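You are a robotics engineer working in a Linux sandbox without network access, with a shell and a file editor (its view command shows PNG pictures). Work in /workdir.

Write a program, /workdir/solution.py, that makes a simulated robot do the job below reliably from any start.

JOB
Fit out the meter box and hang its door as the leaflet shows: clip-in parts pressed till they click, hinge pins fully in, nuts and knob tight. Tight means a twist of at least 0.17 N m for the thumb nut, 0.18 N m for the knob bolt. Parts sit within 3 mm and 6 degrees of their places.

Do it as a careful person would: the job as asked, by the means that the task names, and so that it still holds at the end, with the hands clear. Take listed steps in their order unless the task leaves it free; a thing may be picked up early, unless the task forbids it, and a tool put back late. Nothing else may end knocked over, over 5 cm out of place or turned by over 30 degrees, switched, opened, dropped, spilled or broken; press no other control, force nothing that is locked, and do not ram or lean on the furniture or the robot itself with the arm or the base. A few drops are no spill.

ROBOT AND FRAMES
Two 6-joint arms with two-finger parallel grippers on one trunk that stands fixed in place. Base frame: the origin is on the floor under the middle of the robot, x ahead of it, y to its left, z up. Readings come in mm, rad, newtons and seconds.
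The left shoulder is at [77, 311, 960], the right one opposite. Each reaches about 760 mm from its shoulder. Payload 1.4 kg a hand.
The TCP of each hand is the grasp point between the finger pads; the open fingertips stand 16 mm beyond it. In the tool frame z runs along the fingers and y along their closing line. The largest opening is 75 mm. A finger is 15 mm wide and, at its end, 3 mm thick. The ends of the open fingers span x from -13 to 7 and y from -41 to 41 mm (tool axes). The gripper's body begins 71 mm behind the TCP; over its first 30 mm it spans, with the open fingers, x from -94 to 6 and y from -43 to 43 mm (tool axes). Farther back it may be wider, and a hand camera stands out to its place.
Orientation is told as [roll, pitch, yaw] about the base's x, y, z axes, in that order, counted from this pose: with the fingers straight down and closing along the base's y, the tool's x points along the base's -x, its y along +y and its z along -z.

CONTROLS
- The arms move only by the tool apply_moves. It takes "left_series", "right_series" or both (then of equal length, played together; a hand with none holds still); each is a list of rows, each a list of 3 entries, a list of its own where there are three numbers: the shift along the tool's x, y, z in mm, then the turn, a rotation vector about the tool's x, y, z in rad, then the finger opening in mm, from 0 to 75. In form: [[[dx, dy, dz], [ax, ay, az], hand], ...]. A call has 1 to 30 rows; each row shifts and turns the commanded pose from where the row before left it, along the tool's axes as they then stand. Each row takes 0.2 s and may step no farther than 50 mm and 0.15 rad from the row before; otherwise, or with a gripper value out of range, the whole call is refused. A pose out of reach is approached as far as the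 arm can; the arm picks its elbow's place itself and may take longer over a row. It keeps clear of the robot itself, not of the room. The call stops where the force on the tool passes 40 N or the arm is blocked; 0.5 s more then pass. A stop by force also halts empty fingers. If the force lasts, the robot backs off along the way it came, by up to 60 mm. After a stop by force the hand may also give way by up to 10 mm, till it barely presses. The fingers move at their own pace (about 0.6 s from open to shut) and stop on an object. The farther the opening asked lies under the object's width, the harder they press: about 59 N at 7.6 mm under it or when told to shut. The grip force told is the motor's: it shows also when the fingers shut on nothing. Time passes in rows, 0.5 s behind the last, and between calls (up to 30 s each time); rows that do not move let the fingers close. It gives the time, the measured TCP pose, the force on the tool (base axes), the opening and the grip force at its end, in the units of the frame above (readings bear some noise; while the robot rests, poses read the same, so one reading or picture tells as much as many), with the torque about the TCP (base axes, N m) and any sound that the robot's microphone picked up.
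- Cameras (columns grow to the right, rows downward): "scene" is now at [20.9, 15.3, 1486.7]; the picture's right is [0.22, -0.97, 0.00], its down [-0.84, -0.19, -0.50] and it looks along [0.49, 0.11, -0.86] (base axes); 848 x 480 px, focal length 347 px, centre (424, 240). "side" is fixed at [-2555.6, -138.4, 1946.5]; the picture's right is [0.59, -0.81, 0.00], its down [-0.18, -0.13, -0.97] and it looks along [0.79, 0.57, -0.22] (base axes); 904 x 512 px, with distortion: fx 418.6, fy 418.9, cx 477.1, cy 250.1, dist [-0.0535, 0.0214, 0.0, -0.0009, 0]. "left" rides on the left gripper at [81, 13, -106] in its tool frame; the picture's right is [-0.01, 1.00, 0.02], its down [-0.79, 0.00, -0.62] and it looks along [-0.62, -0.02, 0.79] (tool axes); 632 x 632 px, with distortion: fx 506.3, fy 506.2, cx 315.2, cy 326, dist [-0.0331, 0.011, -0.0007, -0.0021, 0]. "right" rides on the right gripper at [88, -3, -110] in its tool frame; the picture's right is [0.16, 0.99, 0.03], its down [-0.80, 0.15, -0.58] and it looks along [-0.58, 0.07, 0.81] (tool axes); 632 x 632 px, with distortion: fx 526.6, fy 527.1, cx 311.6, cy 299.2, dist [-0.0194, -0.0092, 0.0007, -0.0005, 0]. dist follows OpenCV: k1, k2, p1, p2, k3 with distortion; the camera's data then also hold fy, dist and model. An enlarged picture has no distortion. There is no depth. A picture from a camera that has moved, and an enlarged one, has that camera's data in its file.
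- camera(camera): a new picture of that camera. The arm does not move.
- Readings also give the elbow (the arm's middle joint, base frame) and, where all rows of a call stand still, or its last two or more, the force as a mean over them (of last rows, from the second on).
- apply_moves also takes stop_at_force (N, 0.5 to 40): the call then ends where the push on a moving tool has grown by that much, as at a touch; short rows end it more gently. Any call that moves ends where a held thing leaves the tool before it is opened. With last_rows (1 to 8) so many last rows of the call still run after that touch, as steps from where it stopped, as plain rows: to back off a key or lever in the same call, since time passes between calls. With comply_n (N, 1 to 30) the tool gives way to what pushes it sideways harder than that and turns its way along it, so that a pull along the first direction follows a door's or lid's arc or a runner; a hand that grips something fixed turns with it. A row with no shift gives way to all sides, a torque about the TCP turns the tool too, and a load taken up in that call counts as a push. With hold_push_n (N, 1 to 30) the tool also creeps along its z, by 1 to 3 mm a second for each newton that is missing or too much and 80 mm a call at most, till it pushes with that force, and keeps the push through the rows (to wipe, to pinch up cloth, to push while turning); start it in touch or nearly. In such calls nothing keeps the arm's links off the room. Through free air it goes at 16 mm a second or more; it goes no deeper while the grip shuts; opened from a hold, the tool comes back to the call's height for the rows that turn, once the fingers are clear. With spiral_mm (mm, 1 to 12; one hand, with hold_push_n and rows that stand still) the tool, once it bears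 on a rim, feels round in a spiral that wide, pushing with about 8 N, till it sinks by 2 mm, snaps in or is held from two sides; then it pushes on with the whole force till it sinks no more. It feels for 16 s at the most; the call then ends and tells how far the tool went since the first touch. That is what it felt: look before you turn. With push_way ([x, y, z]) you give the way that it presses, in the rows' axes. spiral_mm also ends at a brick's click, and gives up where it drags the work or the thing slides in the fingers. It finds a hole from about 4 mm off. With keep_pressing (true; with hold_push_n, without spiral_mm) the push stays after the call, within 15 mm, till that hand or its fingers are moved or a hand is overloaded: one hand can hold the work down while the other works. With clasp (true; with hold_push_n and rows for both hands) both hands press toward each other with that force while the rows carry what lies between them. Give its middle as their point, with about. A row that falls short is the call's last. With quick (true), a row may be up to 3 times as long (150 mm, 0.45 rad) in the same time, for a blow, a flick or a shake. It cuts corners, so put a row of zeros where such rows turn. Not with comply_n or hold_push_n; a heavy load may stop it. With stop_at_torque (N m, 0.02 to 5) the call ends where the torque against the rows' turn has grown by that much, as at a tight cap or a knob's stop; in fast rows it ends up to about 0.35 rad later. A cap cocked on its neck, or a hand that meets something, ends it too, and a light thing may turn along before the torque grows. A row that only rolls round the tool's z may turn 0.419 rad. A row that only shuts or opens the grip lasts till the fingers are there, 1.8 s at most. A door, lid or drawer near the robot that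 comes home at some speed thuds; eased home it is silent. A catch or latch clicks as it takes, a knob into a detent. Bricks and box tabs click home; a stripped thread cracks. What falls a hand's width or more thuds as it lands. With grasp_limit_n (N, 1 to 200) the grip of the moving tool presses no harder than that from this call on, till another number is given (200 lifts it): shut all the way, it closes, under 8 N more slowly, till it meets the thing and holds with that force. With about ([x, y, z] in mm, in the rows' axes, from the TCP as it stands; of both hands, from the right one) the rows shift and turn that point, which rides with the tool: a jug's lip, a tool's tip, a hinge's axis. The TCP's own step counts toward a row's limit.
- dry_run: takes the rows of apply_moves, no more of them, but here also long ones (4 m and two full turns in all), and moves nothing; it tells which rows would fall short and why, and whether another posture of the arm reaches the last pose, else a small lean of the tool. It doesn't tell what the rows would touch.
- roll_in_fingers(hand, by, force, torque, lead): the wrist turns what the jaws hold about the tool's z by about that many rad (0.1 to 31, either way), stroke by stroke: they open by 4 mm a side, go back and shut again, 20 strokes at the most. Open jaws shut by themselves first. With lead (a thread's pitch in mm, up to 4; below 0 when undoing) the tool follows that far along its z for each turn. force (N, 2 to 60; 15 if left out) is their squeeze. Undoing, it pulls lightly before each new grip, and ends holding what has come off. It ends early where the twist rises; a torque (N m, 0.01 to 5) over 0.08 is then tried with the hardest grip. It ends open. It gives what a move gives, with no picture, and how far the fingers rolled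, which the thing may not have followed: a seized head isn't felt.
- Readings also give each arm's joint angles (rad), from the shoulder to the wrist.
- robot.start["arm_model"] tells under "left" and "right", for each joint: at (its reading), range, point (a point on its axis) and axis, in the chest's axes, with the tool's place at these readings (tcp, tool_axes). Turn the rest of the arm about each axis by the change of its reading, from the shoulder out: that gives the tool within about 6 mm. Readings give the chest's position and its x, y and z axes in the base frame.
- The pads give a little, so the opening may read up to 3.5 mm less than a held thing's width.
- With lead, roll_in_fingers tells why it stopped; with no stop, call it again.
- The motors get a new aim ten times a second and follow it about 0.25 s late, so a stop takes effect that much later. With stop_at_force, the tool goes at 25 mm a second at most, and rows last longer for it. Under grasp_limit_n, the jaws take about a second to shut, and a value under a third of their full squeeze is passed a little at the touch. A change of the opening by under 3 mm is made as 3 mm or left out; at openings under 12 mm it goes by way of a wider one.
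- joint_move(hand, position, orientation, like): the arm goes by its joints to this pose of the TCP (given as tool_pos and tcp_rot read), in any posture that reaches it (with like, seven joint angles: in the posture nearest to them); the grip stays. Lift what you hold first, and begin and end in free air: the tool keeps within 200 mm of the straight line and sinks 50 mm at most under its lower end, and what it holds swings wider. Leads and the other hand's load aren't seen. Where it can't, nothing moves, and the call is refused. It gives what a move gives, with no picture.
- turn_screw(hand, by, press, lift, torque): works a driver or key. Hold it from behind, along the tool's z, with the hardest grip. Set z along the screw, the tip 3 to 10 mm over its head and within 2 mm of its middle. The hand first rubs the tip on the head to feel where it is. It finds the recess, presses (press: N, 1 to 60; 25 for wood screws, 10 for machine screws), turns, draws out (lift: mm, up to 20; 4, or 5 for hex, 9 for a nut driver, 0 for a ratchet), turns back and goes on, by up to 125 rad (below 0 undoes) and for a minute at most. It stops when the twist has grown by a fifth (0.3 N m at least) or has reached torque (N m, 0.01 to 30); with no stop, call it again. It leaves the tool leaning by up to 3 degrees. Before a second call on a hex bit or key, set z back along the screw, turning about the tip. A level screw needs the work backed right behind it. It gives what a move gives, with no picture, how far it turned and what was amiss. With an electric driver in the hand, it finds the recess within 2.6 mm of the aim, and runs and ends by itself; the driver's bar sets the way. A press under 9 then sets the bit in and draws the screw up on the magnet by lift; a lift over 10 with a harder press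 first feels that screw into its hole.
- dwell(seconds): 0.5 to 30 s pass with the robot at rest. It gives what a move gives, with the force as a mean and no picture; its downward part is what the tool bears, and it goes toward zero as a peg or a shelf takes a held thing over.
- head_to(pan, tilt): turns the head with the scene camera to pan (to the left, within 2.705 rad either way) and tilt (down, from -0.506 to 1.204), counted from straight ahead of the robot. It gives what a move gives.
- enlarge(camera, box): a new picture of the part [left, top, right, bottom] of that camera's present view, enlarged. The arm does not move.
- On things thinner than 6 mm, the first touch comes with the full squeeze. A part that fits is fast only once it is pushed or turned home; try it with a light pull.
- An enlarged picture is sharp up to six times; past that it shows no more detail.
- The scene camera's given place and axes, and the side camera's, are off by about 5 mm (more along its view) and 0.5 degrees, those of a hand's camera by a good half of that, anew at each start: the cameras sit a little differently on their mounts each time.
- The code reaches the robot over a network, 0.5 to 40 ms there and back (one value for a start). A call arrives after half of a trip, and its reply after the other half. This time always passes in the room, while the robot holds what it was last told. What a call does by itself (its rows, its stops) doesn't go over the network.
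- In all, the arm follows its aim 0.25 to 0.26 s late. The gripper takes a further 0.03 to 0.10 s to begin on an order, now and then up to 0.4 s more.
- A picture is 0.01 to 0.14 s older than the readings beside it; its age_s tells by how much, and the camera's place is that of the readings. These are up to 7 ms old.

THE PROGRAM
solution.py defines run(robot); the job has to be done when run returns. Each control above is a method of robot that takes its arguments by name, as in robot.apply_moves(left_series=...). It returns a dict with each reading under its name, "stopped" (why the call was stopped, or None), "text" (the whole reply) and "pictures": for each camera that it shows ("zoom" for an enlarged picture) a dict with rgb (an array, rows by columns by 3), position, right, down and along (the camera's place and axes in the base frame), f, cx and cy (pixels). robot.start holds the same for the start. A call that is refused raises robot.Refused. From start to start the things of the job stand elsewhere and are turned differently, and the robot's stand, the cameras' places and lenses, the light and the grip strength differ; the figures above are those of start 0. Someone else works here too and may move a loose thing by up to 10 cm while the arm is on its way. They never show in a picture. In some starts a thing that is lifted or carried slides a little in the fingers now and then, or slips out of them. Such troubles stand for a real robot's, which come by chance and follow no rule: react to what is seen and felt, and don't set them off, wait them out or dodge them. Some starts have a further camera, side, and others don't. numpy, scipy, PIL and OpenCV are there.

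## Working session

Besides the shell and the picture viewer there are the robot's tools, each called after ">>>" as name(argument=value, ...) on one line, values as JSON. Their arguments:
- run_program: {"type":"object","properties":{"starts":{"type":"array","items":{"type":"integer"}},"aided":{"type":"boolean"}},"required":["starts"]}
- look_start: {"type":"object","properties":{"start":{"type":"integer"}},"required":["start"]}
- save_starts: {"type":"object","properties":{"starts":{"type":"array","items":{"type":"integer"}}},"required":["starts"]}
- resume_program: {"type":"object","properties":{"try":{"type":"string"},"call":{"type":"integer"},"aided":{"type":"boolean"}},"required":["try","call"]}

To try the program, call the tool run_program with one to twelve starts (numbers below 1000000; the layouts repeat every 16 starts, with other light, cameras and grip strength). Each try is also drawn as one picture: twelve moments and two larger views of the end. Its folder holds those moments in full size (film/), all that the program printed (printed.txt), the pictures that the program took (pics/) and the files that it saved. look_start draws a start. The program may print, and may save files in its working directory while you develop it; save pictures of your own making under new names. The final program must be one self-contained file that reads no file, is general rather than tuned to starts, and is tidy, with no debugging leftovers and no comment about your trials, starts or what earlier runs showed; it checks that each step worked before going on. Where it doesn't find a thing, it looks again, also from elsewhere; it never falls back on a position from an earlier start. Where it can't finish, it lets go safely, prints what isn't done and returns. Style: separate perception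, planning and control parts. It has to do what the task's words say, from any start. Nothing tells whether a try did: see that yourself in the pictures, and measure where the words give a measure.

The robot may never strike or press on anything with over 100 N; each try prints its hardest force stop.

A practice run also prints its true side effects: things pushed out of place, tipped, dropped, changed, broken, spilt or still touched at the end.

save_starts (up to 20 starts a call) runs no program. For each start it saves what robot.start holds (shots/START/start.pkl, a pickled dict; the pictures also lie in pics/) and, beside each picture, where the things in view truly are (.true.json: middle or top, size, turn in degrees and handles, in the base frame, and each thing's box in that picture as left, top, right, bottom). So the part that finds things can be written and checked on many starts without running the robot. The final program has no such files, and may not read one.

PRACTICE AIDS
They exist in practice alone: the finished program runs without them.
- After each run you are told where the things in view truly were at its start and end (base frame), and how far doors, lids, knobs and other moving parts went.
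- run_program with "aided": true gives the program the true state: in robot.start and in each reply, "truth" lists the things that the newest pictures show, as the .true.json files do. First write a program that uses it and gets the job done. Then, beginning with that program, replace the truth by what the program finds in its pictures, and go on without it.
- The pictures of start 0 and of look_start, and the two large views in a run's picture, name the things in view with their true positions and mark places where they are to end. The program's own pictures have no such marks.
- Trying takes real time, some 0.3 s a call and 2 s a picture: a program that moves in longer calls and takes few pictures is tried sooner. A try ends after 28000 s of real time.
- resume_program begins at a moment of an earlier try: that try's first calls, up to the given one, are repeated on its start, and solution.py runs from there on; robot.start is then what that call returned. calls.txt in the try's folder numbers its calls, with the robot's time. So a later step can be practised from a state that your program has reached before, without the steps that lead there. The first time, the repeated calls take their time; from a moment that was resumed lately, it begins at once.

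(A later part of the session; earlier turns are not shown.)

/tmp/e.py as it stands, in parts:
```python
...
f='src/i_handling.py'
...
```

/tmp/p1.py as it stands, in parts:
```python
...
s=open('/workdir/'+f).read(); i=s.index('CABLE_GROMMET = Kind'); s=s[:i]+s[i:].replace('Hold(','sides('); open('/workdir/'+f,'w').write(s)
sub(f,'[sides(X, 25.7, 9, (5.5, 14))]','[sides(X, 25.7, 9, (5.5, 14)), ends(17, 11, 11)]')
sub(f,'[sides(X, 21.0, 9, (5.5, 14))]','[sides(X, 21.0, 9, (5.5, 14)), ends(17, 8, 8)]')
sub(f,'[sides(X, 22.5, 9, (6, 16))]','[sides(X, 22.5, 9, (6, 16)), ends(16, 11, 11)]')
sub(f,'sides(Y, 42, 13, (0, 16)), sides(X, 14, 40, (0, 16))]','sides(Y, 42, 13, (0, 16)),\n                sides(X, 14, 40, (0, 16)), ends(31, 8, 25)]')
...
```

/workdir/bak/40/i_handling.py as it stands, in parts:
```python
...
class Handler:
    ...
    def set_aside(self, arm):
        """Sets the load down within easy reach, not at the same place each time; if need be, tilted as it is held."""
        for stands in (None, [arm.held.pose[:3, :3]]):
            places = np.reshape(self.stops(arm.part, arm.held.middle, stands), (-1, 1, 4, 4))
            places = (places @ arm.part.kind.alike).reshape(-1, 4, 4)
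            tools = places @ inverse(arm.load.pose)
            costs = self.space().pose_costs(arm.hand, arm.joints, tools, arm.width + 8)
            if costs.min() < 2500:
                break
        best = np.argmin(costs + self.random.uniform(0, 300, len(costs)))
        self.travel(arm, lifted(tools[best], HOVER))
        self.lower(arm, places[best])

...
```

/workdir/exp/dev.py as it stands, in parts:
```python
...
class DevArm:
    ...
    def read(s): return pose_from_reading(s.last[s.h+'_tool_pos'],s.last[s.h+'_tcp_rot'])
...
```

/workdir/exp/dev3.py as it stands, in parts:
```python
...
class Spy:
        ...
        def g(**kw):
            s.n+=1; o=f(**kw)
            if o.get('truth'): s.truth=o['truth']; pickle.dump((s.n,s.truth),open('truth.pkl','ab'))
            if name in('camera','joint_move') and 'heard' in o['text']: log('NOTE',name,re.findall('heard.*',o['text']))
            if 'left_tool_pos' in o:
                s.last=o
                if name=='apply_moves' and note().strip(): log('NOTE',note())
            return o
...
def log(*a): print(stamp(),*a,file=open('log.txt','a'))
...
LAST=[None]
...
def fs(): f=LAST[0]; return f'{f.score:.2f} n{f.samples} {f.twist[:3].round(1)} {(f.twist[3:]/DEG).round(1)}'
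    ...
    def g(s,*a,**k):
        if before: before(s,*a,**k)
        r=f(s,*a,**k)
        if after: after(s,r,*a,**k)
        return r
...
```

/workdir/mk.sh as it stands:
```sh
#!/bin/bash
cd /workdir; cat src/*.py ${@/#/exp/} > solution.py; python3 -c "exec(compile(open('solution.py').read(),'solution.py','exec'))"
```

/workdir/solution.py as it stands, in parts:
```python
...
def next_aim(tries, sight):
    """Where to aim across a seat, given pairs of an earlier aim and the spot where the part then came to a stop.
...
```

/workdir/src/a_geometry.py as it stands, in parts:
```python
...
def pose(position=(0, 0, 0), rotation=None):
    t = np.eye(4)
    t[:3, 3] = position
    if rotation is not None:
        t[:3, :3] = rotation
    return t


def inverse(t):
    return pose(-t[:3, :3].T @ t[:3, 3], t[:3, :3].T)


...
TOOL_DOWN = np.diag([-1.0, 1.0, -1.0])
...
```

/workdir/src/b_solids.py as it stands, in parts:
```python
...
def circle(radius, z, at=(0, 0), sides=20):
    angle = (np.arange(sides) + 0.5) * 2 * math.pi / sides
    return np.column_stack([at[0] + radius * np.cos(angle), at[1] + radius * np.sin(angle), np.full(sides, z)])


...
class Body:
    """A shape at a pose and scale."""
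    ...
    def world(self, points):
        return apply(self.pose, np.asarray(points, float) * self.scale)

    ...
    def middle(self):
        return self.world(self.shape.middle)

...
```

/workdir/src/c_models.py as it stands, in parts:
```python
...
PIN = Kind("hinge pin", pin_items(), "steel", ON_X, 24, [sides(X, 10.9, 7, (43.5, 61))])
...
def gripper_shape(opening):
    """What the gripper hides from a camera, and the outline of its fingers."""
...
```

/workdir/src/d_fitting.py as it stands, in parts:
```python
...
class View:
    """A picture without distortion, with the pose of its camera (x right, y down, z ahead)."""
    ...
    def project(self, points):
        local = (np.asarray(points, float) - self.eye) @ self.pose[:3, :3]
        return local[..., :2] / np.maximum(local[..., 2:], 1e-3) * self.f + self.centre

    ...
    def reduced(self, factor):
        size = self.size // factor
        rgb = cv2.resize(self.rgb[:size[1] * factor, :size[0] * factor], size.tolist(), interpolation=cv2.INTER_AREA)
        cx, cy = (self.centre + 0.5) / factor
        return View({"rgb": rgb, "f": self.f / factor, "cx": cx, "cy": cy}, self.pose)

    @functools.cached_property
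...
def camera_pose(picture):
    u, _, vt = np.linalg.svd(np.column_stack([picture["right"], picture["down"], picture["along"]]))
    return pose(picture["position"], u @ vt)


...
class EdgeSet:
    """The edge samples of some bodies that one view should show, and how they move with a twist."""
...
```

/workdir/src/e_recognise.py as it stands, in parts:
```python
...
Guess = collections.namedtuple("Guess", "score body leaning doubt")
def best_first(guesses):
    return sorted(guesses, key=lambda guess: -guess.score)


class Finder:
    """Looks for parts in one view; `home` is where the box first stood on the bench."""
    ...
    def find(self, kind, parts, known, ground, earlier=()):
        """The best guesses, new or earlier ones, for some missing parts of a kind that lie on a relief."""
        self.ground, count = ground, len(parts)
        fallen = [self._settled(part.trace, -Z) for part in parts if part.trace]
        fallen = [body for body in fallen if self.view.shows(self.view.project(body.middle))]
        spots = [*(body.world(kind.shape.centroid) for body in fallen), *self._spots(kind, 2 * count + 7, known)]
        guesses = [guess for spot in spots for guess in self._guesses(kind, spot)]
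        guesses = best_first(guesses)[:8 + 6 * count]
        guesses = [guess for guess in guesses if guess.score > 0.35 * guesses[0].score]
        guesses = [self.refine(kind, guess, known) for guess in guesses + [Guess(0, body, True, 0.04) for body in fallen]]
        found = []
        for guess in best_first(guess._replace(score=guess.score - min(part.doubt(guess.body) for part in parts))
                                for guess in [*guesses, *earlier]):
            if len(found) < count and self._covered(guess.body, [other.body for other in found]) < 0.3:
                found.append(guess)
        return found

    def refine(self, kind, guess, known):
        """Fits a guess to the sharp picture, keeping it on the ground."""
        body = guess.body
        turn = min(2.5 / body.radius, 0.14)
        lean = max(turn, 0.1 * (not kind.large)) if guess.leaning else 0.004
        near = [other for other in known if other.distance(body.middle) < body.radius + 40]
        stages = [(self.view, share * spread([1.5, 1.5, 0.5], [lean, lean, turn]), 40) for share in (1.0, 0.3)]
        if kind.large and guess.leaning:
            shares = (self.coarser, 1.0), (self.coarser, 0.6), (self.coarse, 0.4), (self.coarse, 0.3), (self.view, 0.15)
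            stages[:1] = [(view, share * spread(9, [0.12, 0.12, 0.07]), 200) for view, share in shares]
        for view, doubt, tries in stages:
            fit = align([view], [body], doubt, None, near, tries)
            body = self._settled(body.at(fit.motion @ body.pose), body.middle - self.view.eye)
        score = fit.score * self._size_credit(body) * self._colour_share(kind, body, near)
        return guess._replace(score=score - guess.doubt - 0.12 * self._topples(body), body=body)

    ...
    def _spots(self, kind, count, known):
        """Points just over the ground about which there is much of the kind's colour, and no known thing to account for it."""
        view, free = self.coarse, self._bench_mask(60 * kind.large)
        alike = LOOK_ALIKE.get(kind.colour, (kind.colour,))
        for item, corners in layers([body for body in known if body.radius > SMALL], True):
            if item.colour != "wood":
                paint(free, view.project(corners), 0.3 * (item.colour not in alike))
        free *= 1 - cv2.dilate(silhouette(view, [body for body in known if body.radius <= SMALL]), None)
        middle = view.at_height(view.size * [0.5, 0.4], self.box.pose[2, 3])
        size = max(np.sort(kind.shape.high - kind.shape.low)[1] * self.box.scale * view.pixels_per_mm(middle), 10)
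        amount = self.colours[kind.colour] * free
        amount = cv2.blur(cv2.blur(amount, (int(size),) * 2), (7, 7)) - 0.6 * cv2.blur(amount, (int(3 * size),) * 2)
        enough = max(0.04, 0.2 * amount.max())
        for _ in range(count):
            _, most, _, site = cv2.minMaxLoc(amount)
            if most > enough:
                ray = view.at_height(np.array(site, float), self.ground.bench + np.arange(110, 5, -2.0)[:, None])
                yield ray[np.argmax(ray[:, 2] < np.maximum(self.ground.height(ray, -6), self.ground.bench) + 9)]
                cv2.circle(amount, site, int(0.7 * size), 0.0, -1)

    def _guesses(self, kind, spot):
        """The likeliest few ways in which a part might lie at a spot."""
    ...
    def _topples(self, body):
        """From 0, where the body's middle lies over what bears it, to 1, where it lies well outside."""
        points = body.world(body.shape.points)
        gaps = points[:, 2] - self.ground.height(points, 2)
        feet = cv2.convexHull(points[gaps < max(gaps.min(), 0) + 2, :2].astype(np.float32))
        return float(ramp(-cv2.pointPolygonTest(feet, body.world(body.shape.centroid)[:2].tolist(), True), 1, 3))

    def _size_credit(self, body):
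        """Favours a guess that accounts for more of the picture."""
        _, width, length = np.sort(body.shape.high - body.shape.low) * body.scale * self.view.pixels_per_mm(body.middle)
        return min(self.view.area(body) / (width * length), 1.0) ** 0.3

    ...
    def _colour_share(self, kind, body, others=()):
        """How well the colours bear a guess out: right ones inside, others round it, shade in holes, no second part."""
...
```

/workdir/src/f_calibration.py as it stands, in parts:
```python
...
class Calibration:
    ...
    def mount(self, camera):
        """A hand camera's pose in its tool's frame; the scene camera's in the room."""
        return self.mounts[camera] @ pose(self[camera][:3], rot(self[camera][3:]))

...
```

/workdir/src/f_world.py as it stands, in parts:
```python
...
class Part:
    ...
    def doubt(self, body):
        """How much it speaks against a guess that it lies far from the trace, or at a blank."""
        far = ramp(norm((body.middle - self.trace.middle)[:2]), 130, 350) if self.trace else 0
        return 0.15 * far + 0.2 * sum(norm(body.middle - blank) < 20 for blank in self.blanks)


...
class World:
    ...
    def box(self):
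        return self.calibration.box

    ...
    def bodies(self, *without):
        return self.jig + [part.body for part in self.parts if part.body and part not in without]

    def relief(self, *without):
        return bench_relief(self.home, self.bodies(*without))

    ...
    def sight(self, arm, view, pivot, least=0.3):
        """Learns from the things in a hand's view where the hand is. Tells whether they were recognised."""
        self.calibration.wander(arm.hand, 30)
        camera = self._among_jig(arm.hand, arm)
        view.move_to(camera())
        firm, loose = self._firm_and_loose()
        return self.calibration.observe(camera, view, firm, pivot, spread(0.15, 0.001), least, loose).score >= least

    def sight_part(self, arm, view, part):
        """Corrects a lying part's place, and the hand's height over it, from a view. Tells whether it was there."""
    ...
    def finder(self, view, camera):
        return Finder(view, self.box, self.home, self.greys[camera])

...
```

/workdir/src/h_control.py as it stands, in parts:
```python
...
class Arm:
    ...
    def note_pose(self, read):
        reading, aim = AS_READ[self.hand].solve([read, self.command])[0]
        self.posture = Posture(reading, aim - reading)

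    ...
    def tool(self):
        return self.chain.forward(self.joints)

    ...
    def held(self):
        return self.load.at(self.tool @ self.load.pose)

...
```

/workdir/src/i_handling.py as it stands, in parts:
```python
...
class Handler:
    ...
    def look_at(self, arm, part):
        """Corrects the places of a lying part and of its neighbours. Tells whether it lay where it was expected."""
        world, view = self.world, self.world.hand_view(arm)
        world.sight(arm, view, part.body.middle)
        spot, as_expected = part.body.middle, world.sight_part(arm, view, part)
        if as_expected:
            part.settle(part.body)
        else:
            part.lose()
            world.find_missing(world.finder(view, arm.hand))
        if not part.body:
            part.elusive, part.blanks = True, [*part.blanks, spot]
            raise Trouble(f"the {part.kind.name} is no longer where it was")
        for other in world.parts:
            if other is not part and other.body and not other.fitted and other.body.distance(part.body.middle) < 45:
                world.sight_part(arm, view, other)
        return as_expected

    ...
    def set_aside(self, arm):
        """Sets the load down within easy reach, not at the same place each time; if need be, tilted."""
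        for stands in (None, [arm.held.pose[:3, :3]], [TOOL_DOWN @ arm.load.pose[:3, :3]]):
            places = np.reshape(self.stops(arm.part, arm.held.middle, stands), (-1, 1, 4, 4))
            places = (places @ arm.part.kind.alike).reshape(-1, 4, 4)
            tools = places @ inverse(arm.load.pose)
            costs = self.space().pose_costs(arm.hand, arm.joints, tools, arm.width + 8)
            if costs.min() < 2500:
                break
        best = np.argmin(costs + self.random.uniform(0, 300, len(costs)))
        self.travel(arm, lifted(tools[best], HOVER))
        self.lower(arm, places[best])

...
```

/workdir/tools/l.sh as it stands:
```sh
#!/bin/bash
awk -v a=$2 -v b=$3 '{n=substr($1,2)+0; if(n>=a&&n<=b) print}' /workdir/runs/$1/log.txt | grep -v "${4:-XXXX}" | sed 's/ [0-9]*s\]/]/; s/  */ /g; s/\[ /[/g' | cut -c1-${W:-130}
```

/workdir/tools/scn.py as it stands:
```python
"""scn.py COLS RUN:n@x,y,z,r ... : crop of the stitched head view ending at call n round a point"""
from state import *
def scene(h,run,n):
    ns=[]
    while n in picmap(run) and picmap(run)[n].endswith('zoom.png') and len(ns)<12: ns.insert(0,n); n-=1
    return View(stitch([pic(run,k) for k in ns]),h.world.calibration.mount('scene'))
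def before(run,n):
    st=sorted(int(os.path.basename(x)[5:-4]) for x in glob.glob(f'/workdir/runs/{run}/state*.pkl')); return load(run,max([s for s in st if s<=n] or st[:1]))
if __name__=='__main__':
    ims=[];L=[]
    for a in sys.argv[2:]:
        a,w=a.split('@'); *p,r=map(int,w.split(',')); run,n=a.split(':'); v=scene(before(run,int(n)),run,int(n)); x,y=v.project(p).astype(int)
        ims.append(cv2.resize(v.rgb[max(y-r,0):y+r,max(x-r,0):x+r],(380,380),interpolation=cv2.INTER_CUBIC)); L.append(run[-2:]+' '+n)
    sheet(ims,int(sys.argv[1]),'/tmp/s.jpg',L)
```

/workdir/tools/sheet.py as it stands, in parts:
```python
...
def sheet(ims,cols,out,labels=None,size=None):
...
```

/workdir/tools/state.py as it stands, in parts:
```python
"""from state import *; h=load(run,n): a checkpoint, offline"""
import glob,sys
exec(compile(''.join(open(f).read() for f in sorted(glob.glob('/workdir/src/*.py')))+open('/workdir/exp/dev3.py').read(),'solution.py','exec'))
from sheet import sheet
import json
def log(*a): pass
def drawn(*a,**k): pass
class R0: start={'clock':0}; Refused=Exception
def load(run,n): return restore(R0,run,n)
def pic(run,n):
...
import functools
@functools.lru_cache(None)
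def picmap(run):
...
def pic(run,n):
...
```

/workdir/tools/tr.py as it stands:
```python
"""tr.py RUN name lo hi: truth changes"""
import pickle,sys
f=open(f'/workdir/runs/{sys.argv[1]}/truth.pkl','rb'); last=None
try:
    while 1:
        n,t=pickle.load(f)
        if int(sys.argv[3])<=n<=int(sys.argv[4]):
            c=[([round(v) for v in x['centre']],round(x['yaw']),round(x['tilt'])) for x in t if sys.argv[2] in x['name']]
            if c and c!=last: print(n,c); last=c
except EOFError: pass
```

```bash
cd /workdir/tools && export OMP_NUM_THREADS=1 && W=150 ./l.sh 047_start30 335 390 'sight' | head -40; W=150 ./l.sh 047_start32 300 345 'sight\|slant' | head -30;  W=150 ./l.sh 047_start32 410 445 'sight\|slant' | head -24; python tr.py 047_start30 hinge 335 360; python tr.py 047_start32 hinge 410 425
```

```text
[335] jig 0.60 n957 [0.6 2.4 0. ] [0. 0. 0.3] [513.27 -21.8 762.9 -1.59 0.99]
[338] part hinge pin 0.40 n54 [0.2 -0.7 0.2] [0.4 0. 0.4]
[343] home [-0.1 0.1 -1. ]
[344] part hinge pin 0.48 n54 [0. 0.1 0.1] [-0.6 -0.3 0.1]
[347] load 0.47 n102 [-0.7 0.5 1.1] [-0.2 0. -0.1] w 9.4
[347] pick hinge pin left 10.7 reads 9.4 lean 58 grip 53.9 tip [-0.5 -0.1 51.5] plan [-0. 0. 51.5]
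[354] part hinge pin 0.00 n75 [-6.9 0.7 -0.1] [0. -0. -1.2]
[354] find hinge pin [(0.33, array([457., 250., 757.]))]
[354] part earth grommet 0.82 n111 [1.1 2.6 0.7] [1. 0.6 -0.4]
[357] part hinge pin 0.13 n130 [-3.7 -0.9 -0. ] [-0. -0.1 -10.3]
[357] find hinge pin [(0.18, array([458., 233., 757.]))]
[357] TROUBLE the hinge pin is no longer where it was
[357] <lambda>:2810 persist:2507 carry_out:2548 fit:2570 fetch:2560 bring:2397 pick:2231 look_at:2314 
[357] SAVED 728s real 56s cpu
[366] jig 0.56 n1200 [-0.3 -0.3 0. ] [0. 0. 0.1] [513.74 -22.42 762.9 -1.59 0.99]
[378] find hinge pin [(0.12, array([425., 470., 743.]))]
[378] find hinge pin [(0.12, array([425., 470., 743.]))]
[378] survey missing ['hinge pin']
[380] find hinge pin [(0.11, array([464., 232., 757.]))]
[382] find hinge pin [(0.11, array([340., 261., 753.]))]
[384] find hinge pin [(0.13, array([464., 232., 757.]))]
[386] find hinge pin [(0.12, array([377., 418., 770.]))]
[389] jig 0.61 n969 [-0.5 0.7 0. ] [0. 0. 0.3] [513.27 -21.81 762.9 -1.59 0.99]
[301] depth hinge pin True 0.41 n33 [0.1 -0.9 -0.2] [0.1 -0.6 -0. ]
[301] CHECKPOINT hinge pin 581s real 50s cpu
[304] jig 0.67 n906 [-0.8 0.7 0. ] [0. 0. 0.] [478.52 73.4 770.15 -1.5 0.94]
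[306] part hinge pin 0.40 n53 [-0.2 -0.5 0.3] [0.8 0.1 0.8]
[310] home [0.2 0.2 -0.8]
[311] part hinge pin 0.46 n53 [-0.4 0.3 0.5] [-0.4 -0.1 -0.3]
[314] load 0.45 n101 [-0. -1. 0.8] [-0.1 -0. -0.1] w 8.9
[314] pick hinge pin left 10.3 reads 8.9 lean 54 grip 59.2 tip [-1.2 -0. 49.3] plan [0. 0. 49.2]
[318] TROUBLE a pose is out of reach
[318] _run_code:88 <module>:75 run:2840 <lambda>:2810 persist:2507 out:2839 set_aside:2381 lower:2292 line:2094 waypoint:2089 
[318] SAVED 618s real 51s cpu
[320] TROUBLE a pose is out of reach
[320] run:2840 <lambda>:2810 persist:2506 recover:2517 get_clear:2367 set_aside:2381 lower:2292 line:2094 waypoint:2089 
[320] SAVED 621s real 52s cpu
[322] TROUBLE a pose is out of reach
[322] run:2840 <lambda>:2810 persist:2506 recover:2517 get_clear:2367 set_aside:2381 lower:2292 line:2094 waypoint:2089 
[322] SAVED 624s real 52s cpu
[324] TROUBLE a pose is out of reach
[324] run:2840 <lambda>:2810 persist:2506 recover:2517 get_clear:2367 set_aside:2381 lower:2292 line:2094 waypoint:2089 
[324] SAVED 627s real 52s cpu
[326] TROUBLE a pose is out of reach
[326] run:2840 <lambda>:2810 persist:2506 recover:2517 get_clear:2367 set_aside:2381 lower:2292 line:2094 waypoint:2089 
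[326] SAVED 630s real 52s cpu
[328] TROUBLE a pose is out of reach
[328] run:2840 <lambda>:2810 persist:2506 recover:2517 get_clear:2367 set_aside:2381 lower:2292 line:2094 waypoint:2089 
[328] SAVED 633s real 52s cpu
[330] TROUBLE a pose is out of reach
[330] run:2840 <lambda>:2810 persist:2506 recover:2517 get_clear:2367 set_aside:2381 lower:2292 line:2094 waypoint:2089 
[330] SAVED 636s real 53s cpu
[332] TROUBLE a pose is out of reach
[410] part hinge pin 0.57 n53 [0.2 0.3 -0.2] [-0.2 -0.1 0.2]
[413] load 0.43 n104 [-0.1 0.1 -0. ] [-0.1 -0. -0. ] w 8.9
[413] pick hinge pin right 10.3 reads 8.9 lean 53 grip 58.5 tip [-2.1 -0.1 50.4] plan [0. 0. 49.2]
[422] part hinge pin 0.00 n101 [-1.8 -9.4 0.8] [0.3 2.2 10.9]
[422] find hinge pin [(0.25, array([374., -177., 764.]))]
[422] TROUBLE the hinge pin is no longer where it was
[422] _run_module_as_main:203 _run_code:88 <module>:75 run:2840 <lambda>:2810 persist:2507 out:2839 look_at:2314 
[422] SAVED 835s real 64s cpu
[433] jig 0.65 n1200 [0.1 0. 0. ] [0. 0. 0.] [478.21 72.09 770.15 -1.5 0.94]
[439] find hinge pin [(0.19, array([373., -179., 764.]))]
[439] find hinge pin [(0.19, array([373., -179., 764.]))]
[439] survey missing ['hinge pin']
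[441] find hinge pin [(0.19, array([380., -183., 764.]))]
[443] find hinge pin [(0.07, array([310., -179., 781.]))]
[445] find hinge pin [(0.19, array([380., -183., 764.]))]
335 [([632, -142, 822], -178, 91), ([635, 99, 822], 168, 91)]
345 [([632, -142, 822], -178, 91), ([635, 99, 822], 170, 91)]
346 [([632, -142, 822], -178, 91), ([635, 160, 817], 172, 91)]
348 [([632, -142, 822], -178, 91), ([636, 161, 847], 173, 91)]
349 [([632, -142, 822], -178, 91), ([468, 234, 785], 14, 91)]
350 [([632, -142, 822], -178, 91), ([473, 237, 792], 38, 94)]
351 [([632, -142, 822], -178, 91), ([472, 236, 754], -9, 90)]
410 [([599, -31, 827], -174, 91), ([582, 198, 827], -178, 91)]
411 [([599, -31, 827], -177, 90), ([582, 198, 827], -178, 91)]
412 [([601, -91, 822], -177, 90), ([582, 198, 827], -178, 91)]
414 [([600, -91, 847], -178, 90), ([582, 198, 827], -178, 91)]
415 [([358, -75, 839], -168, 46), ([582, 198, 827], -178, 91)]
416 [([387, -149, 1000], 85, 109), ([582, 198, 827], -178, 91)]
417 [([383, -161, 789], 64, 90), ([582, 198, 827], -178, 91)]
418 [([385, -158, 777], 65, 90), ([582, 198, 827], -178, 91)]
419 [([381, -176, 762], -97, 90), ([582, 198, 827], -178, 91)]
```

```bash
cd /workdir && cat > /tmp/e2.py <<'E'
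from tools.ed import *
sub('src/i_handling.py','''if need be, tilted as it is held."""
        for stands in (None, [arm.held.pose[:3, :3]]):''','''if need be, tilted."""
        for stands in (None, [arm.held.pose[:3, :3]], [TOOL_DOWN @ arm.load.pose[:3, :3]]):''')
E
PYTHONPATH=. python /tmp/e2.py; cd tools; export OMP_NUM_THREADS=1; cat > b_pin4.py <<'E'
from scn import *
CASES=[('047_start30',378,(472,236)),('047_start32',439,(381,-176))]
ims=[];L=[]
for run,n,xy in CASES:
    h=before(run,n); w=h.world; v=scene(h,run,n); f=w.finder(v,'scene'); part=[p for p in w.parts if p.kind is PIN and not p.body]
    ground=w.relief(*(p for p in w.parts if not(p.fitted or p.kind.large)))
    R=[]; old=Finder.refine
    def rf(s,kind,g,known):
        r=old(s,kind,g,known); R.append((r,LAST[0].score,s._colour_share(kind,r.body),s._size_credit(r.body),s._topples(r.body),g.score)); return r
    Finder.refine=rf; f.find(PIN,part,w.bodies(),ground); Finder.refine=old
    print(run,[s.round() for s in f._spots(PIN,9,w.bodies())])
    for r in sorted(R,key=lambda r:-r[0].score)[:6]: print('  ',round(r[0].score,2),r[0].body.middle.round(),r[0].body.pose[:3,2].round(2),r[0].leaning,np.round(r[1:],2))
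    x,y=v.project((*xy,w.box.pose[2,3]-6)).astype(int); r=110
    ims.append(cv2.resize(v.rgb[y-r:y+r,x-r:x+r],(440,440),interpolation=cv2.INTER_CUBIC)); L.append(run)
    m=f.colours['steel'][(y-r)//2:(y+r)//2,(x-r)//2:(x+r)//2]; ims.append(cv2.resize(np.dstack([m*255]*3).astype(np.uint8),(440,440))); L.append('steel')
sheet(ims,4,'/tmp/s.jpg',L)
E
python b_pin4.py
```

```text
047_start30 [array([318., 338., 745.]), array([319., 400., 745.]), array([319., 367., 745.]), array([317., 245., 745.]), array([316., 212., 745.]), array([407., 443., 745.]), array([320., 392., 745.]), array([363., 444., 745.]), array([394., 443., 745.])]
   0.2 [463. 237. 757.] [ 0.13  0.99 -0.  ] False [0.26 0.86 0.92 0.   0.31]
   0.18 [425. 470. 743.] [-0.14 -0.99 -0.  ] False [0.27 0.74 0.92 0.   0.21]
   0.16 [427. 470. 743.] [-0.04 -1.   -0.  ] False [0.3  0.57 0.92 0.   0.2 ]
   0.1 [461. 231. 760.] [-0.06  0.96  0.28] True [0.31 0.9  0.92 1.   0.48]
   0.08 [421. 469. 743.] [ 0.19 -0.98 -0.  ] False [0.17 0.52 0.93 0.   0.17]
   0.07 [385. 431. 756.] [-0.97  0.23  0.  ] False [0.13 0.6  0.95 0.   0.17]
047_start32 [array([305., 504., 754.]), array([ 353., -177.,  768.]), array([258., 500., 754.]), array([276., 202., 754.]), array([290., 503., 754.]), array([260., 456., 754.]), array([273., 239., 754.]), array([267., 361., 754.]), array([261., 442., 754.])]
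   0.39 [ 373. -179.  764.] [-0.99  0.14  0.  ] False [0.42 1.   0.92 0.   0.36]
   0.38 [ 373. -179.  764.] [-0.99  0.14 -0.  ] False [0.42 1.   0.92 0.   0.33]
   0.11 [267. 480. 751.] [-0.05  1.    0.  ] False [0.25 0.46 0.94 0.   0.15]
   0.09 [267. 480. 751.] [-0.07  1.    0.02] True [0.28 0.47 0.95 0.   0.14]
   0.05 [271. 374. 761.] [ 0.08 -1.    0.  ] False [0.3  0.2  0.94 0.   0.25]
   0.04 [289. 490. 764.] [0.96 0.28 0.  ] False [0.12 0.36 0.95 0.   0.15]
```

View /tmp/s.jpg

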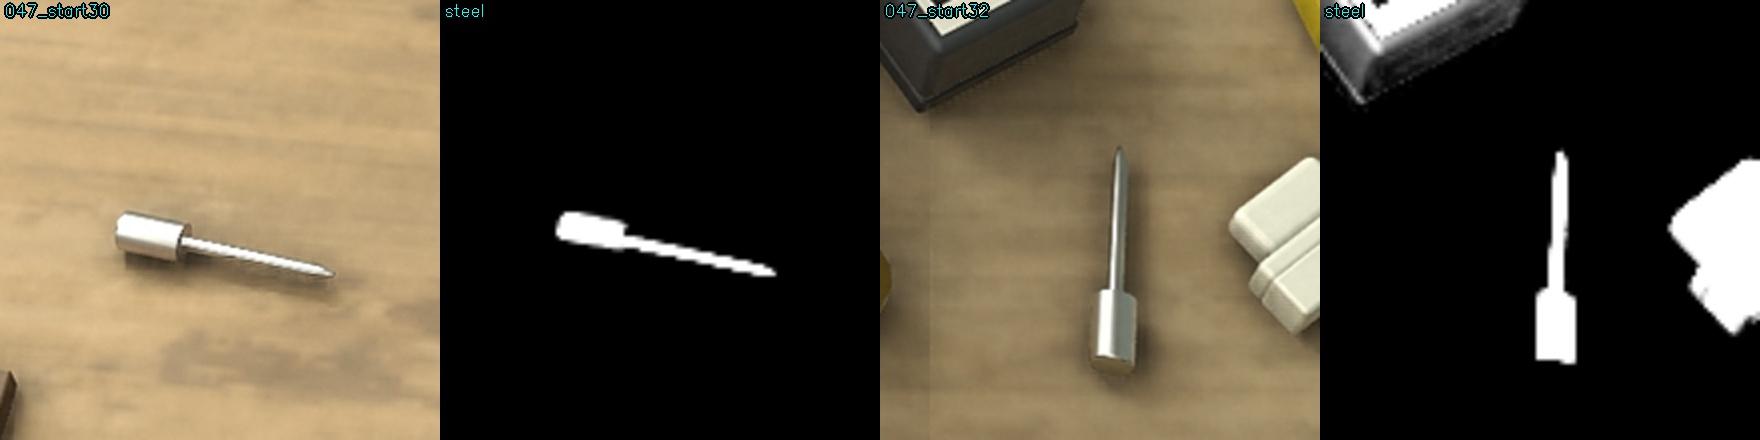

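```bash
cd /workdir && cat > /tmp/e3.py <<'E'
from tools.ed import *
sub('src/d_fitting.py','''        cx, cy = (self.centre + 0.5) / factor
        return View({"rgb": rgb, "f": self.f / factor, "cx": cx, "cy": cy}, self.pose)
''','''        return self.showing(rgb, factor)

    def showing(self, rgb, reduction=1):
        """The same view with another picture."""
        cx, cy = (self.centre + 0.5) / reduction
        return View({"rgb": rgb, "f": self.f / reduction, "cx": cx, "cy": cy}, self.pose)
''')
cut('src/e_recognise.py','        guesses = [guess for spot in spots for guess in self._guesses(kind, spot)]','        found = []','''        guesses = self._refined_guesses(kind, spots, fallen, 8 + 6 * count, known)
        if kind is PIN:
            guesses += self._by_colour(kind.colour)._refined_guesses(kind, spots, fallen, 8, known)
''')
sub('src/e_recognise.py','''    def refine(self, kind, guess, known):''','''    def _by_colour(self, colour):
        """A finder that sees only the outlines of one colour, and so is not misled by the glints on a shiny part."""
        twin = copy.copy(self)
        twin.view = twin.coarse = self.coarse.showing(cv2.merge([100 + 150 * self.colours[colour]] * 3))
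        twin.view.blockers = self.view.blockers
        return twin

    def _refined_guesses(self, kind, spots, fallen, count, known):
        guesses = best_first(guess for spot in spots for guess in self._guesses(kind, spot))[:count]
        guesses = [guess for guess in guesses if guess.score > 0.35 * guesses[0].score]
        return [self.refine(kind, guess, known) for guess in guesses + [Guess(0, body, True, 0.04) for body in fallen]]

    def refine(self, kind, guess, known):''')
sub('src/e_recognise.py','''        amount = cv2.blur(cv2.blur(amount, (int(size),) * 2), (7, 7)) - 0.6 * cv2.blur(amount, (int(3 * size),) * 2)
''','''        around = cv2.blur(amount, (int(3 * size),) * 2) * (1.5 if kind is PIN else 0.6)
        amount = cv2.blur(cv2.blur(amount, (int(size),) * 2), (7, 7)) - around
''')
sub('src/i_handling.py','part.elusive, part.blanks = True, [*part.blanks, spot]','part.elusive, part.blanks = True, part.blanks + [spot] * part.elusive')
sub('src/f_world.py','0.15 * far + 0.2 * sum(','0.15 * far + 0.15 * sum(')
E
PYTHONPATH=. python /tmp/e3.py; cd tools; export OMP_NUM_THREADS=1; time python b_pin4.py | cut -c1-260
```

```text
047_start30 [array([466., 254., 759.]), array([318., 337., 745.]), array([747., 526., 745.]), array([319., 289., 745.]), array([316., 212., 745.]), array([318., 258., 745.]), array([317., 246., 745.]), array([319., 367., 745.]), array([315., 153., 745.])]
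   0.46 [464. 232. 757.] [0.16 0.99 0.  ] False [0.53 0.95 0.92 0.   0.21]
   0.43 [464. 233. 757.] [ 0.16  0.99 -0.  ] False [0.5  0.94 0.92 0.   0.45]
   0.38 [464. 237. 757.] [ 0.17  0.99 -0.  ] False [0.47 0.89 0.92 0.   0.34]
   0.29 [463. 232. 757.] [0.1  0.99 0.  ] False [0.34 0.92 0.92 0.   0.19]
   0.28 [463. 232. 757.] [ 0.11  0.99 -0.  ] False [0.33 0.93 0.92 0.   0.4 ]
   0.24 [459. 230. 765.] [-0.08  0.89  0.44] True [0.47 0.91 0.92 1.   0.46]
047_start32 [array([ 353., -177.,  768.]), array([267., 362., 754.]), array([306., 505., 754.]), array([268., 338., 754.]), array([262., 420., 754.]), array([270., 302., 754.]), array([266., 355., 754.]), array([273., 240., 754.]), array([271., 295., 754.])]
   0.53 [ 373. -179.  764.] [-0.99  0.12 -0.  ] False [0.58 1.   0.92 0.   0.29]
   0.47 [ 376. -180.  764.] [-0.99  0.12 -0.  ] False [0.51 1.   0.92 0.   0.35]
   0.39 [ 373. -179.  764.] [-0.99  0.14  0.  ] False [0.42 1.   0.92 0.   0.36]
   0.38 [ 373. -179.  764.] [-0.99  0.14 -0.  ] False [0.42 1.   0.92 0.   0.33]
   0.18 [311. 531. 751.] [-0.09 -1.    0.  ] False [0.27 0.7  0.93 0.   0.22]
   0.11 [246. 315. 751.] [ 0.99 -0.16 -0.  ] False [0.19 0.62 0.95 0.   0.2 ]
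real	0m6.222s
user	0m5.533s
sys	0m0.747s
```

```bash
cd /workdir/tools; export OMP_NUM_THREADS=1; cat > b_pin5.py <<'E'
from scn import *
def hview(h,run,n,spot):
    p=pic(run,n); arm=h.arms[p['name']]; read=camera_pose(p)@inverse(h.calibration.mounts[arm.hand]); arm.command=read; arm.note_pose(read)
    v=View(p,arm.tool@h.calibration.mount(arm.hand)); v.blockers=[Body(gripper_shape(26),arm.tool)]; h.world.sight(arm,v,spot); return arm,v
if __name__=='__main__':
  ims=[];L=[]
  for run,st,ns,xy in [('047_start30',357,(354,357,380,384),(464,232,757)),('047_start32',422,(422,441,443,445),(373,-179,764))]:
    for n in ns:
        h=load(run,st); w=h.world; arm,v=hview(h,run,n,np.array(xy,float)); part=[p for p in w.parts if p.kind is PIN and not p.body]; part[0].blanks=[]
        t=time.process_time(); f=w.finder(v,arm.hand); ground=w.relief(*(p for p in w.parts if not(p.fitted or p.kind.large)))
        g=f.find(PIN,part,w.bodies(),ground)[0]; t=time.process_time()-t; part[0].body=g.body; w.sight_part(arm,v,part[0])
        print(run,n,round(g.score,2),g.body.middle.round(),g.body.pose[:3,2].round(2),f'{t:.1f}s',fs())
        im=v.rgb.copy()
        for u in EdgeSet(v,[part[0].body],[],np.zeros(3),999).pixels: cv2.circle(im,tuple((u*16).astype(int)),6,(255,0,255),-1,cv2.LINE_AA,4)
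        x,y=np.clip(v.project(xy),130,500).astype(int); ims.append(cv2.resize(im[y-130:y+130,x-130:x+130],(380,380))); L.append(str(n))
  sheet(ims,4,'/tmp/s.jpg',L)
E
python b_pin5.py
```

```text
047_start30 354 0.39 [462. 232. 757.] [0.14 0.99 0.  ] 1.3s 0.28 n90 [-1.1 -1.1  0. ] [-0.4 -0.1  4.7]
047_start30 357 0.45 [461. 233. 757.] [ 0.14  0.99 -0.  ] 2.4s 0.30 n130 [ 0.5 -0.4  0. ] [-0.1  0.1  0. ]
047_start30 380 0.43 [462. 233. 757.] [ 0.16  0.99 -0.  ] 1.6s 0.39 n124 [ 0.2 -0.2 -0.2] [-0.4 -0.3  1.4]
047_start30 384 0.44 [461. 233. 757.] [0.13 0.99 0.  ] 1.6s 0.40 n126 [ 0.3 -0.1 -0.3] [-0.6 -0.3 -0.6]
047_start32 422 0.6 [ 373. -179.  764.] [-0.99  0.14 -0.  ] 2.2s 0.32 n98 [-0.4 -1.1  0.1] [-0.5 -1.3  0.1]
047_start32 441 0.46 [ 374. -179.  764.] [-0.99  0.1  -0.  ] 1.6s 0.25 n120 [-1.2 -0.1 -0.1] [ 0.2 -0.1 -2.1]
047_start32 443 0.52 [ 374. -180.  764.] [-0.99  0.11  0.  ] 1.7s 0.28 n121 [-1.2  2.4 -0.3] [-0.1 -1.9 -7.5]
047_start32 445 0.46 [ 378. -180.  764.] [-0.99  0.1   0.  ] 1.5s 0.27 n124 [ 1.3 -2.7  0.2] [-0.2 -0.5 -1.7]
```

View /tmp/s.jpg

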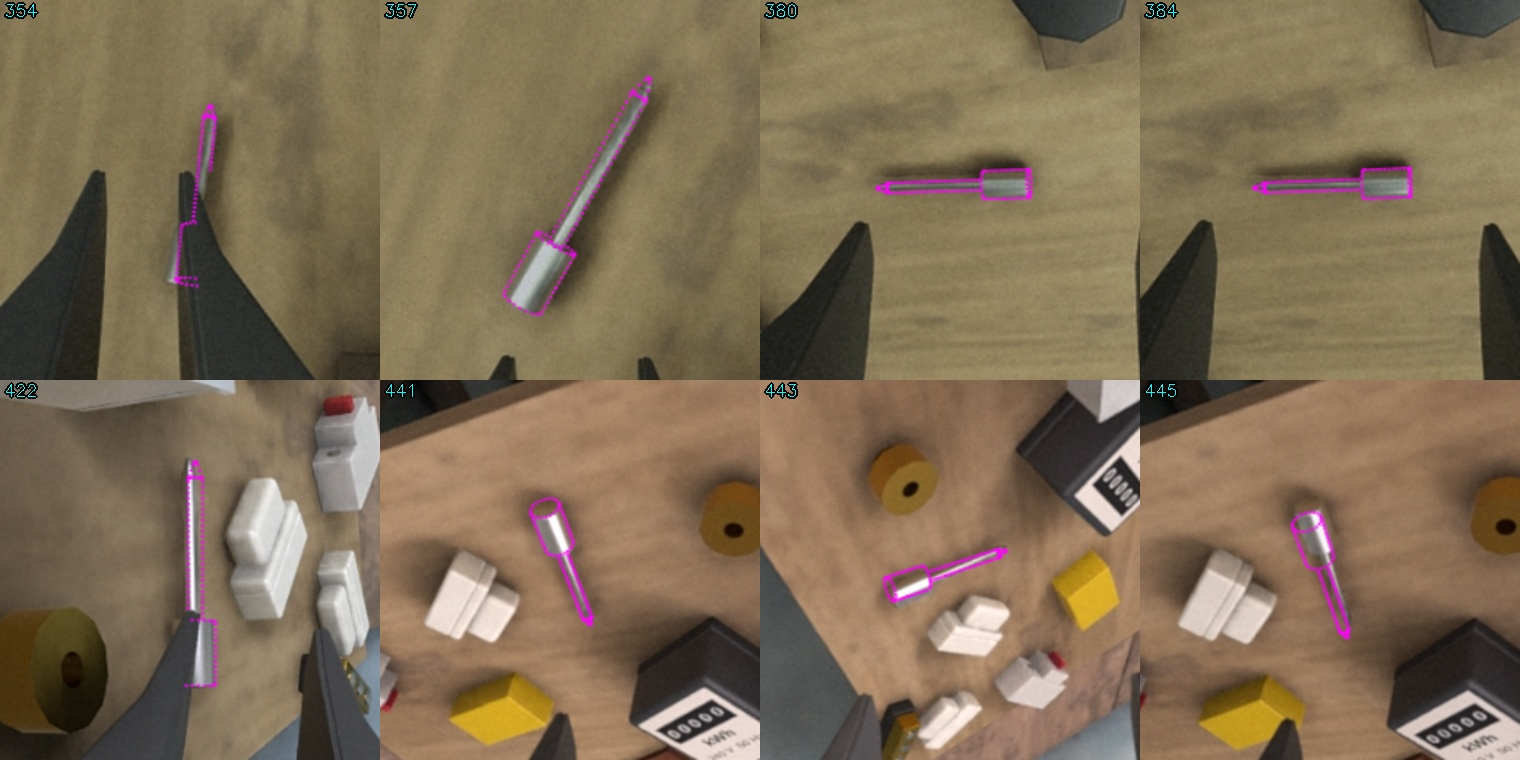

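```bash
cd /workdir && mkdir -p bak/41 && cp src/*.py bak/41/
./mk.sh dev3.py && python -c "import ast;ast.parse(open('solution.py').read())"
```

```text
(no output)
```

>>> run_program(starts=[43,46,47,48], aided=true)

```text
start 43: the program ran to its end; ended at 2313 s after 1366 calls; force stops 0; side effects: none; picture: runs/048_start43/film.png
truly, at the start (base frame, mm): fuse board middle [682.0, -81.0, 769.0], turned 86.0 degrees; case door middle [576.0, 460.0, 780.0], turned 99.0 degrees; hinge pin middle [382.0, 512.0, 781.0], turned 99.0 degrees; hinge pin middle [427.0, 517.0, 781.0], turned 99.0 degrees; cable grommet middle [353.0, 386.0, 758.0], turned -83.0 degrees; cable grommet middle [384.0, 70.0, 754.0], turned -168.0 degrees; earth grommet middle [417.0, 191.0, 768.0], turned -127.0 degrees; thumb nut middle [425.0, 258.0, 768.0], turned -95.0 degrees; thumb nut middle [401.0, -32.0, 754.0], turned -51.0 degrees; fuse carrier middle [579.0, -291.0, 753.0], turned -166.0 degrees; fuse carrier middle [479.0, -76.0, 775.0], turned -7.0 degrees; fuse carrier middle [431.0, -128.0, 767.0], turned 118.0 degrees; neutral link middle [453.0, -201.0, 769.0], turned -95.0 degrees; main switch middle [570.0, -221.0, 769.0], turned -150.0 degrees; electric meter middle [552.0, -38.0, 776.0], turned 5.0 degrees; terminal cover middle [555.0, -140.0, 768.0], turned 139.0 degrees
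truly, at the end (base frame, mm): case door middle [588.0, 166.0, 837.0], turned -83.0 degrees; hinge pin middle [701.0, 62.0, 830.0], turned -173.0 degrees; hinge pin middle [676.0, 291.0, 830.0], turned -177.0 degrees; electric meter middle [607.0, 196.0, 799.0], turned -83.0 degrees; sight window middle [623.0, 198.0, 833.0], turned 97.0 degrees; knob bolt middle [505.0, 157.0, 833.0], turned -57.0 degrees
[51 122s] TROUBLE a pose is out of reach
[71 143s] NO ROOM fuse carrier
[93 187s] NO ROOM fuse carrier
All parts are fitted.
[1366 2313s] home off [6. 2.] -0.3 3355s real 126s cpu

start 46: the program ran to its end; ended at 2266 s after 1311 calls; force stops 0; side effects: none; picture: runs/048_start46/film.png
truly, at the start (base frame, mm): fuse board middle [707.0, -405.0, 758.0], turned -85.0 degrees; case door middle [703.0, 290.0, 769.0], turned -93.0 degrees; hinge pin middle [518.0, 354.0, 770.0], turned 85.0 degrees; hinge pin middle [565.0, 352.0, 770.0], turned 85.0 degrees; cable grommet middle [511.0, 132.0, 757.0], turned -96.0 degrees; cable grommet middle [520.0, -40.0, 757.0], turned -132.0 degrees; earth grommet middle [467.0, 150.0, 742.0], turned -42.0 degrees; thumb nut middle [452.0, -164.0, 742.0], turned 164.0 degrees; thumb nut middle [452.0, -73.0, 742.0], turned -145.0 degrees; fuse carrier middle [603.0, -453.0, 755.0], turned 21.0 degrees; fuse carrier middle [496.0, -394.0, 755.0], turned -70.0 degrees; fuse carrier middle [509.0, -309.0, 755.0], turned 9.0 degrees; neutral link middle [463.0, -301.0, 758.0], turned 103.0 degrees; main switch middle [574.0, -422.0, 757.0], turned 93.0 degrees; electric meter middle [572.0, -208.0, 765.0], turned 82.0 degrees; terminal cover middle [603.0, -330.0, 756.0], turned 117.0 degrees
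truly, at the end (base frame, mm): case door middle [671.0, -27.0, 829.0], turned -92.0 degrees; hinge pin middle [771.0, -152.0, 822.0], turned 179.0 degrees; hinge pin middle [780.0, 89.0, 822.0], turned 167.0 degrees; electric meter middle [696.0, 0.0, 789.0], turned -92.0 degrees; sight window middle [712.0, 0.0, 825.0], turned -92.0 degrees; knob bolt middle [582.0, -25.0, 825.0], turned 12.0 degrees
[1027 1769s] TROUBLE the hinge pin does not enter its seat
All parts are fitted.
[1311 2266s] home off [-6.  1.] 0.8 3535s real 121s cpu

start 47: the program ran to its end; ended at 1996 s after 1173 calls; force stops 1, the hardest at 40 N; side effects: none; picture: runs/048_start47/film.png
truly, at the start (base frame, mm): fuse board middle [704.0, -370.0, 768.0], turned -54.0 degrees; case door middle [648.0, 367.0, 779.0], turned 88.0 degrees; hinge pin middle [448.0, 451.0, 780.0], turned 92.0 degrees; hinge pin middle [496.0, 451.0, 780.0], turned 92.0 degrees; cable grommet middle [460.0, 167.0, 767.0], turned -64.0 degrees; cable grommet middle [425.0, 136.0, 767.0], turned 174.0 degrees; earth grommet middle [435.0, 20.0, 767.0], turned -141.0 degrees; thumb nut middle [472.0, 16.0, 766.0], turned 108.0 degrees; thumb nut middle [396.0, -294.0, 751.0], turned 127.0 degrees; fuse carrier middle [453.0, -33.0, 765.0], turned 34.0 degrees; fuse carrier middle [430.0, -180.0, 765.0], turned -139.0 degrees; fuse carrier middle [488.0, -222.0, 765.0], turned 93.0 degrees; neutral link middle [440.0, -266.0, 768.0], turned 29.0 degrees; electric meter middle [563.0, -167.0, 775.0], turned -4.0 degrees; terminal cover middle [550.0, -243.0, 766.0], turned -14.0 degrees; sight window middle [456.0, 247.0, 765.0], turned 178.0 degrees
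truly, at the end (base frame, mm): case door middle [611.0, 54.0, 839.0], turned -90.0 degrees; hinge pin middle [716.0, -69.0, 832.0], turned -179.0 degrees; hinge pin middle [718.0, 175.0, 832.0], turned 178.0 degrees; electric meter middle [635.0, 82.0, 799.0], turned -90.0 degrees; sight window middle [651.0, 83.0, 835.0], turned 90.0 degrees; knob bolt middle [522.0, 54.0, 836.0], turned 41.0 degrees
[653 1170s] NO ROOM fuse carrier
[698 1257s] TROUBLE stopped in row 3 (left hand): the force on the tool passed its limit at 40 N (the readings are from 
All parts are fitted.
[1173 1996s] home off [13. -3.] 0.5 3097s real 120s cpu

start 48: the program ran to its end; ended at 2178 s after 1315 calls; force stops 0; side effects: none; picture: runs/048_start48/film.png
truly, at the start (base frame, mm): fuse board middle [674.0, -261.0, 766.0], turned -65.0 degrees; case door middle [596.0, 370.0, 777.0], turned 91.0 degrees; hinge pin middle [406.0, 432.0, 778.0], turned 88.0 degrees; hinge pin middle [451.0, 433.0, 778.0], turned 88.0 degrees; cable grommet middle [404.0, 174.0, 765.0], turned 21.0 degrees; cable grommet middle [435.0, 106.0, 765.0], turned -2.0 degrees; earth grommet middle [362.0, 326.0, 751.0], turned 11.0 degrees; thumb nut middle [435.0, -105.0, 765.0], turned -48.0 degrees; thumb nut middle [365.0, -47.0, 750.0], turned -156.0 degrees; fuse carrier middle [415.0, 53.0, 764.0], turned 134.0 degrees; fuse carrier middle [418.0, -298.0, 764.0], turned 118.0 degrees; fuse carrier middle [450.0, -220.0, 764.0], turned 36.0 degrees; neutral link middle [390.0, -278.0, 766.0], turned 59.0 degrees; main switch middle [485.0, -316.0, 766.0], turned -151.0 degrees; electric meter middle [533.0, -130.0, 773.0], turned 119.0 degrees; terminal cover middle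 [519.0, -252.0, 765.0], turned -75.0 degrees
truly, at the end (base frame, mm): case door middle [571.0, 88.0, 834.0], turned -92.0 degrees; hinge pin middle [667.0, -31.0, 827.0], turned 179.0 degrees; hinge pin middle [676.0, 199.0, 827.0], turned 1.0 degrees; electric meter middle [596.0, 115.0, 796.0], turned -92.0 degrees; sight window middle [610.0, 114.0, 830.0], turned 88.0 degrees; knob bolt middle [488.0, 91.0, 830.0], turned 87.0 degrees
[850 1476s] TROUBLE stopped in row 11 (left hand): the held thing left the tool; the commanded pose is now the measured 
[1040 1722s] TROUBLE the hinge pin does not enter its seat
All parts are fitted.
[1315 2178s] home off [-16.   0.] -2.8 3266s real 129s cpu
```

```bash
cd /workdir/tools; export OMP_NUM_THREADS=1; python b_pin.py 048; grep -h "play" ../runs/048*/log.txt; cat pecks.sh; cat > pinlog.py <<'E'
import sys,re,pickle,numpy as np
run,lo,hi=sys.argv[1],int(sys.argv[2]),int(sys.argv[3])
txt=open(f'/workdir/runs/{run}/log.txt').read(); f=open(f'/workdir/runs/{run}/truth.pkl','rb'); T={}
try:
    while 1: n,t=pickle.load(f); T[n]=[x for x in t if 'hinge' in x['name']]
except EOFError: pass
offs={int(m[1]):m[2] for m in re.finditer(r'\[(\d+) \d+s\]\s+off (.*) lean',txt)}
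sg={int(m[1]):m[2] for m in re.finditer(r'\[(\d+) \d+s\]\s+sight (\S+ \S+)',txt)}
ns=[int(m[1]) for m in re.finditer(r'\[(\d+) \d+s\]\s+misfit',txt) if lo<=int(m[1])<=hi]
for n in ns: print(n,re.sub(r' +',' ',offs[n]).replace('[ ','['),sg[n],[(*map(int,x['centre']),x['tilt']) for x in T[n] if x['centre'][2]>800])
E
```

```text
048_start43 1062 left lean 31 rack 91 lift 91 seat tilt [90] est -0.2 lean 33 pecks 2
048_start43 1095 left lean 15 rack 91 lift 91 
048_start43 1115 right lean 16 rack 90 lift 90 seat tilt [90] est -0.5 lean 75 pecks 4
048_start46 920 left lean 45 rack 91 lift 90 seat tilt [91] est 0.5 lean 52 pecks 0
048_start46 945 left lean 8 rack 91 lift 91 
048_start46 967 right lean 30 rack 90 lift 90 seat tilt [91] est -0.3 lean 33 pecks 14
048_start46 1060 right lean 31 rack 90 lift 89 seat tilt [90] est -0.2 lean 65 pecks 0
048_start47 899 left lean 15 rack 91 lift 91 seat tilt [91] est -0.1 lean 33 pecks 3
048_start47 939 left lean 9 rack 91 lift 90 seat tilt [90] est 0.4 lean 75 pecks 1
048_start48 905 left lean 38 rack 91 lift 91 seat tilt [90] est -0.0 lean 37 pecks 2
048_start48 939 left lean 5 rack 91 lift 90 
048_start48 963 right lean 1 rack 90 lift 90 
048_start48 982 right lean 29 rack 90 lift 89 seat tilt [90] est -0.0 lean 52 pecks 11
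048_start48 1076 right lean 30 rack 90 lift 90 seat tilt [91] est 0.1 lean 52 pecks 1
[1081 1833s]   play 0.7
[1149 1926s]   play 3.3
[931 1634s]   play 0.7
[1072 1824s]   play 3.0
[922 1578s]   play 0.9
[955 1626s]   play 1.5
[924 1563s]   play 0.9
[1093 1780s]   play 2.0
#!/bin/bash
# pecks.sh RUN lo hi
./l.sh $1 $2 $3 'sight\|load\|part\|home\|jig\|push' | grep -B1 'misfit\|TROUBLE\|pick' | grep -v 'misfit\|^--' | sed 's/ off / /; s/lean //' | tr '\n' ' '; echo; echo
```

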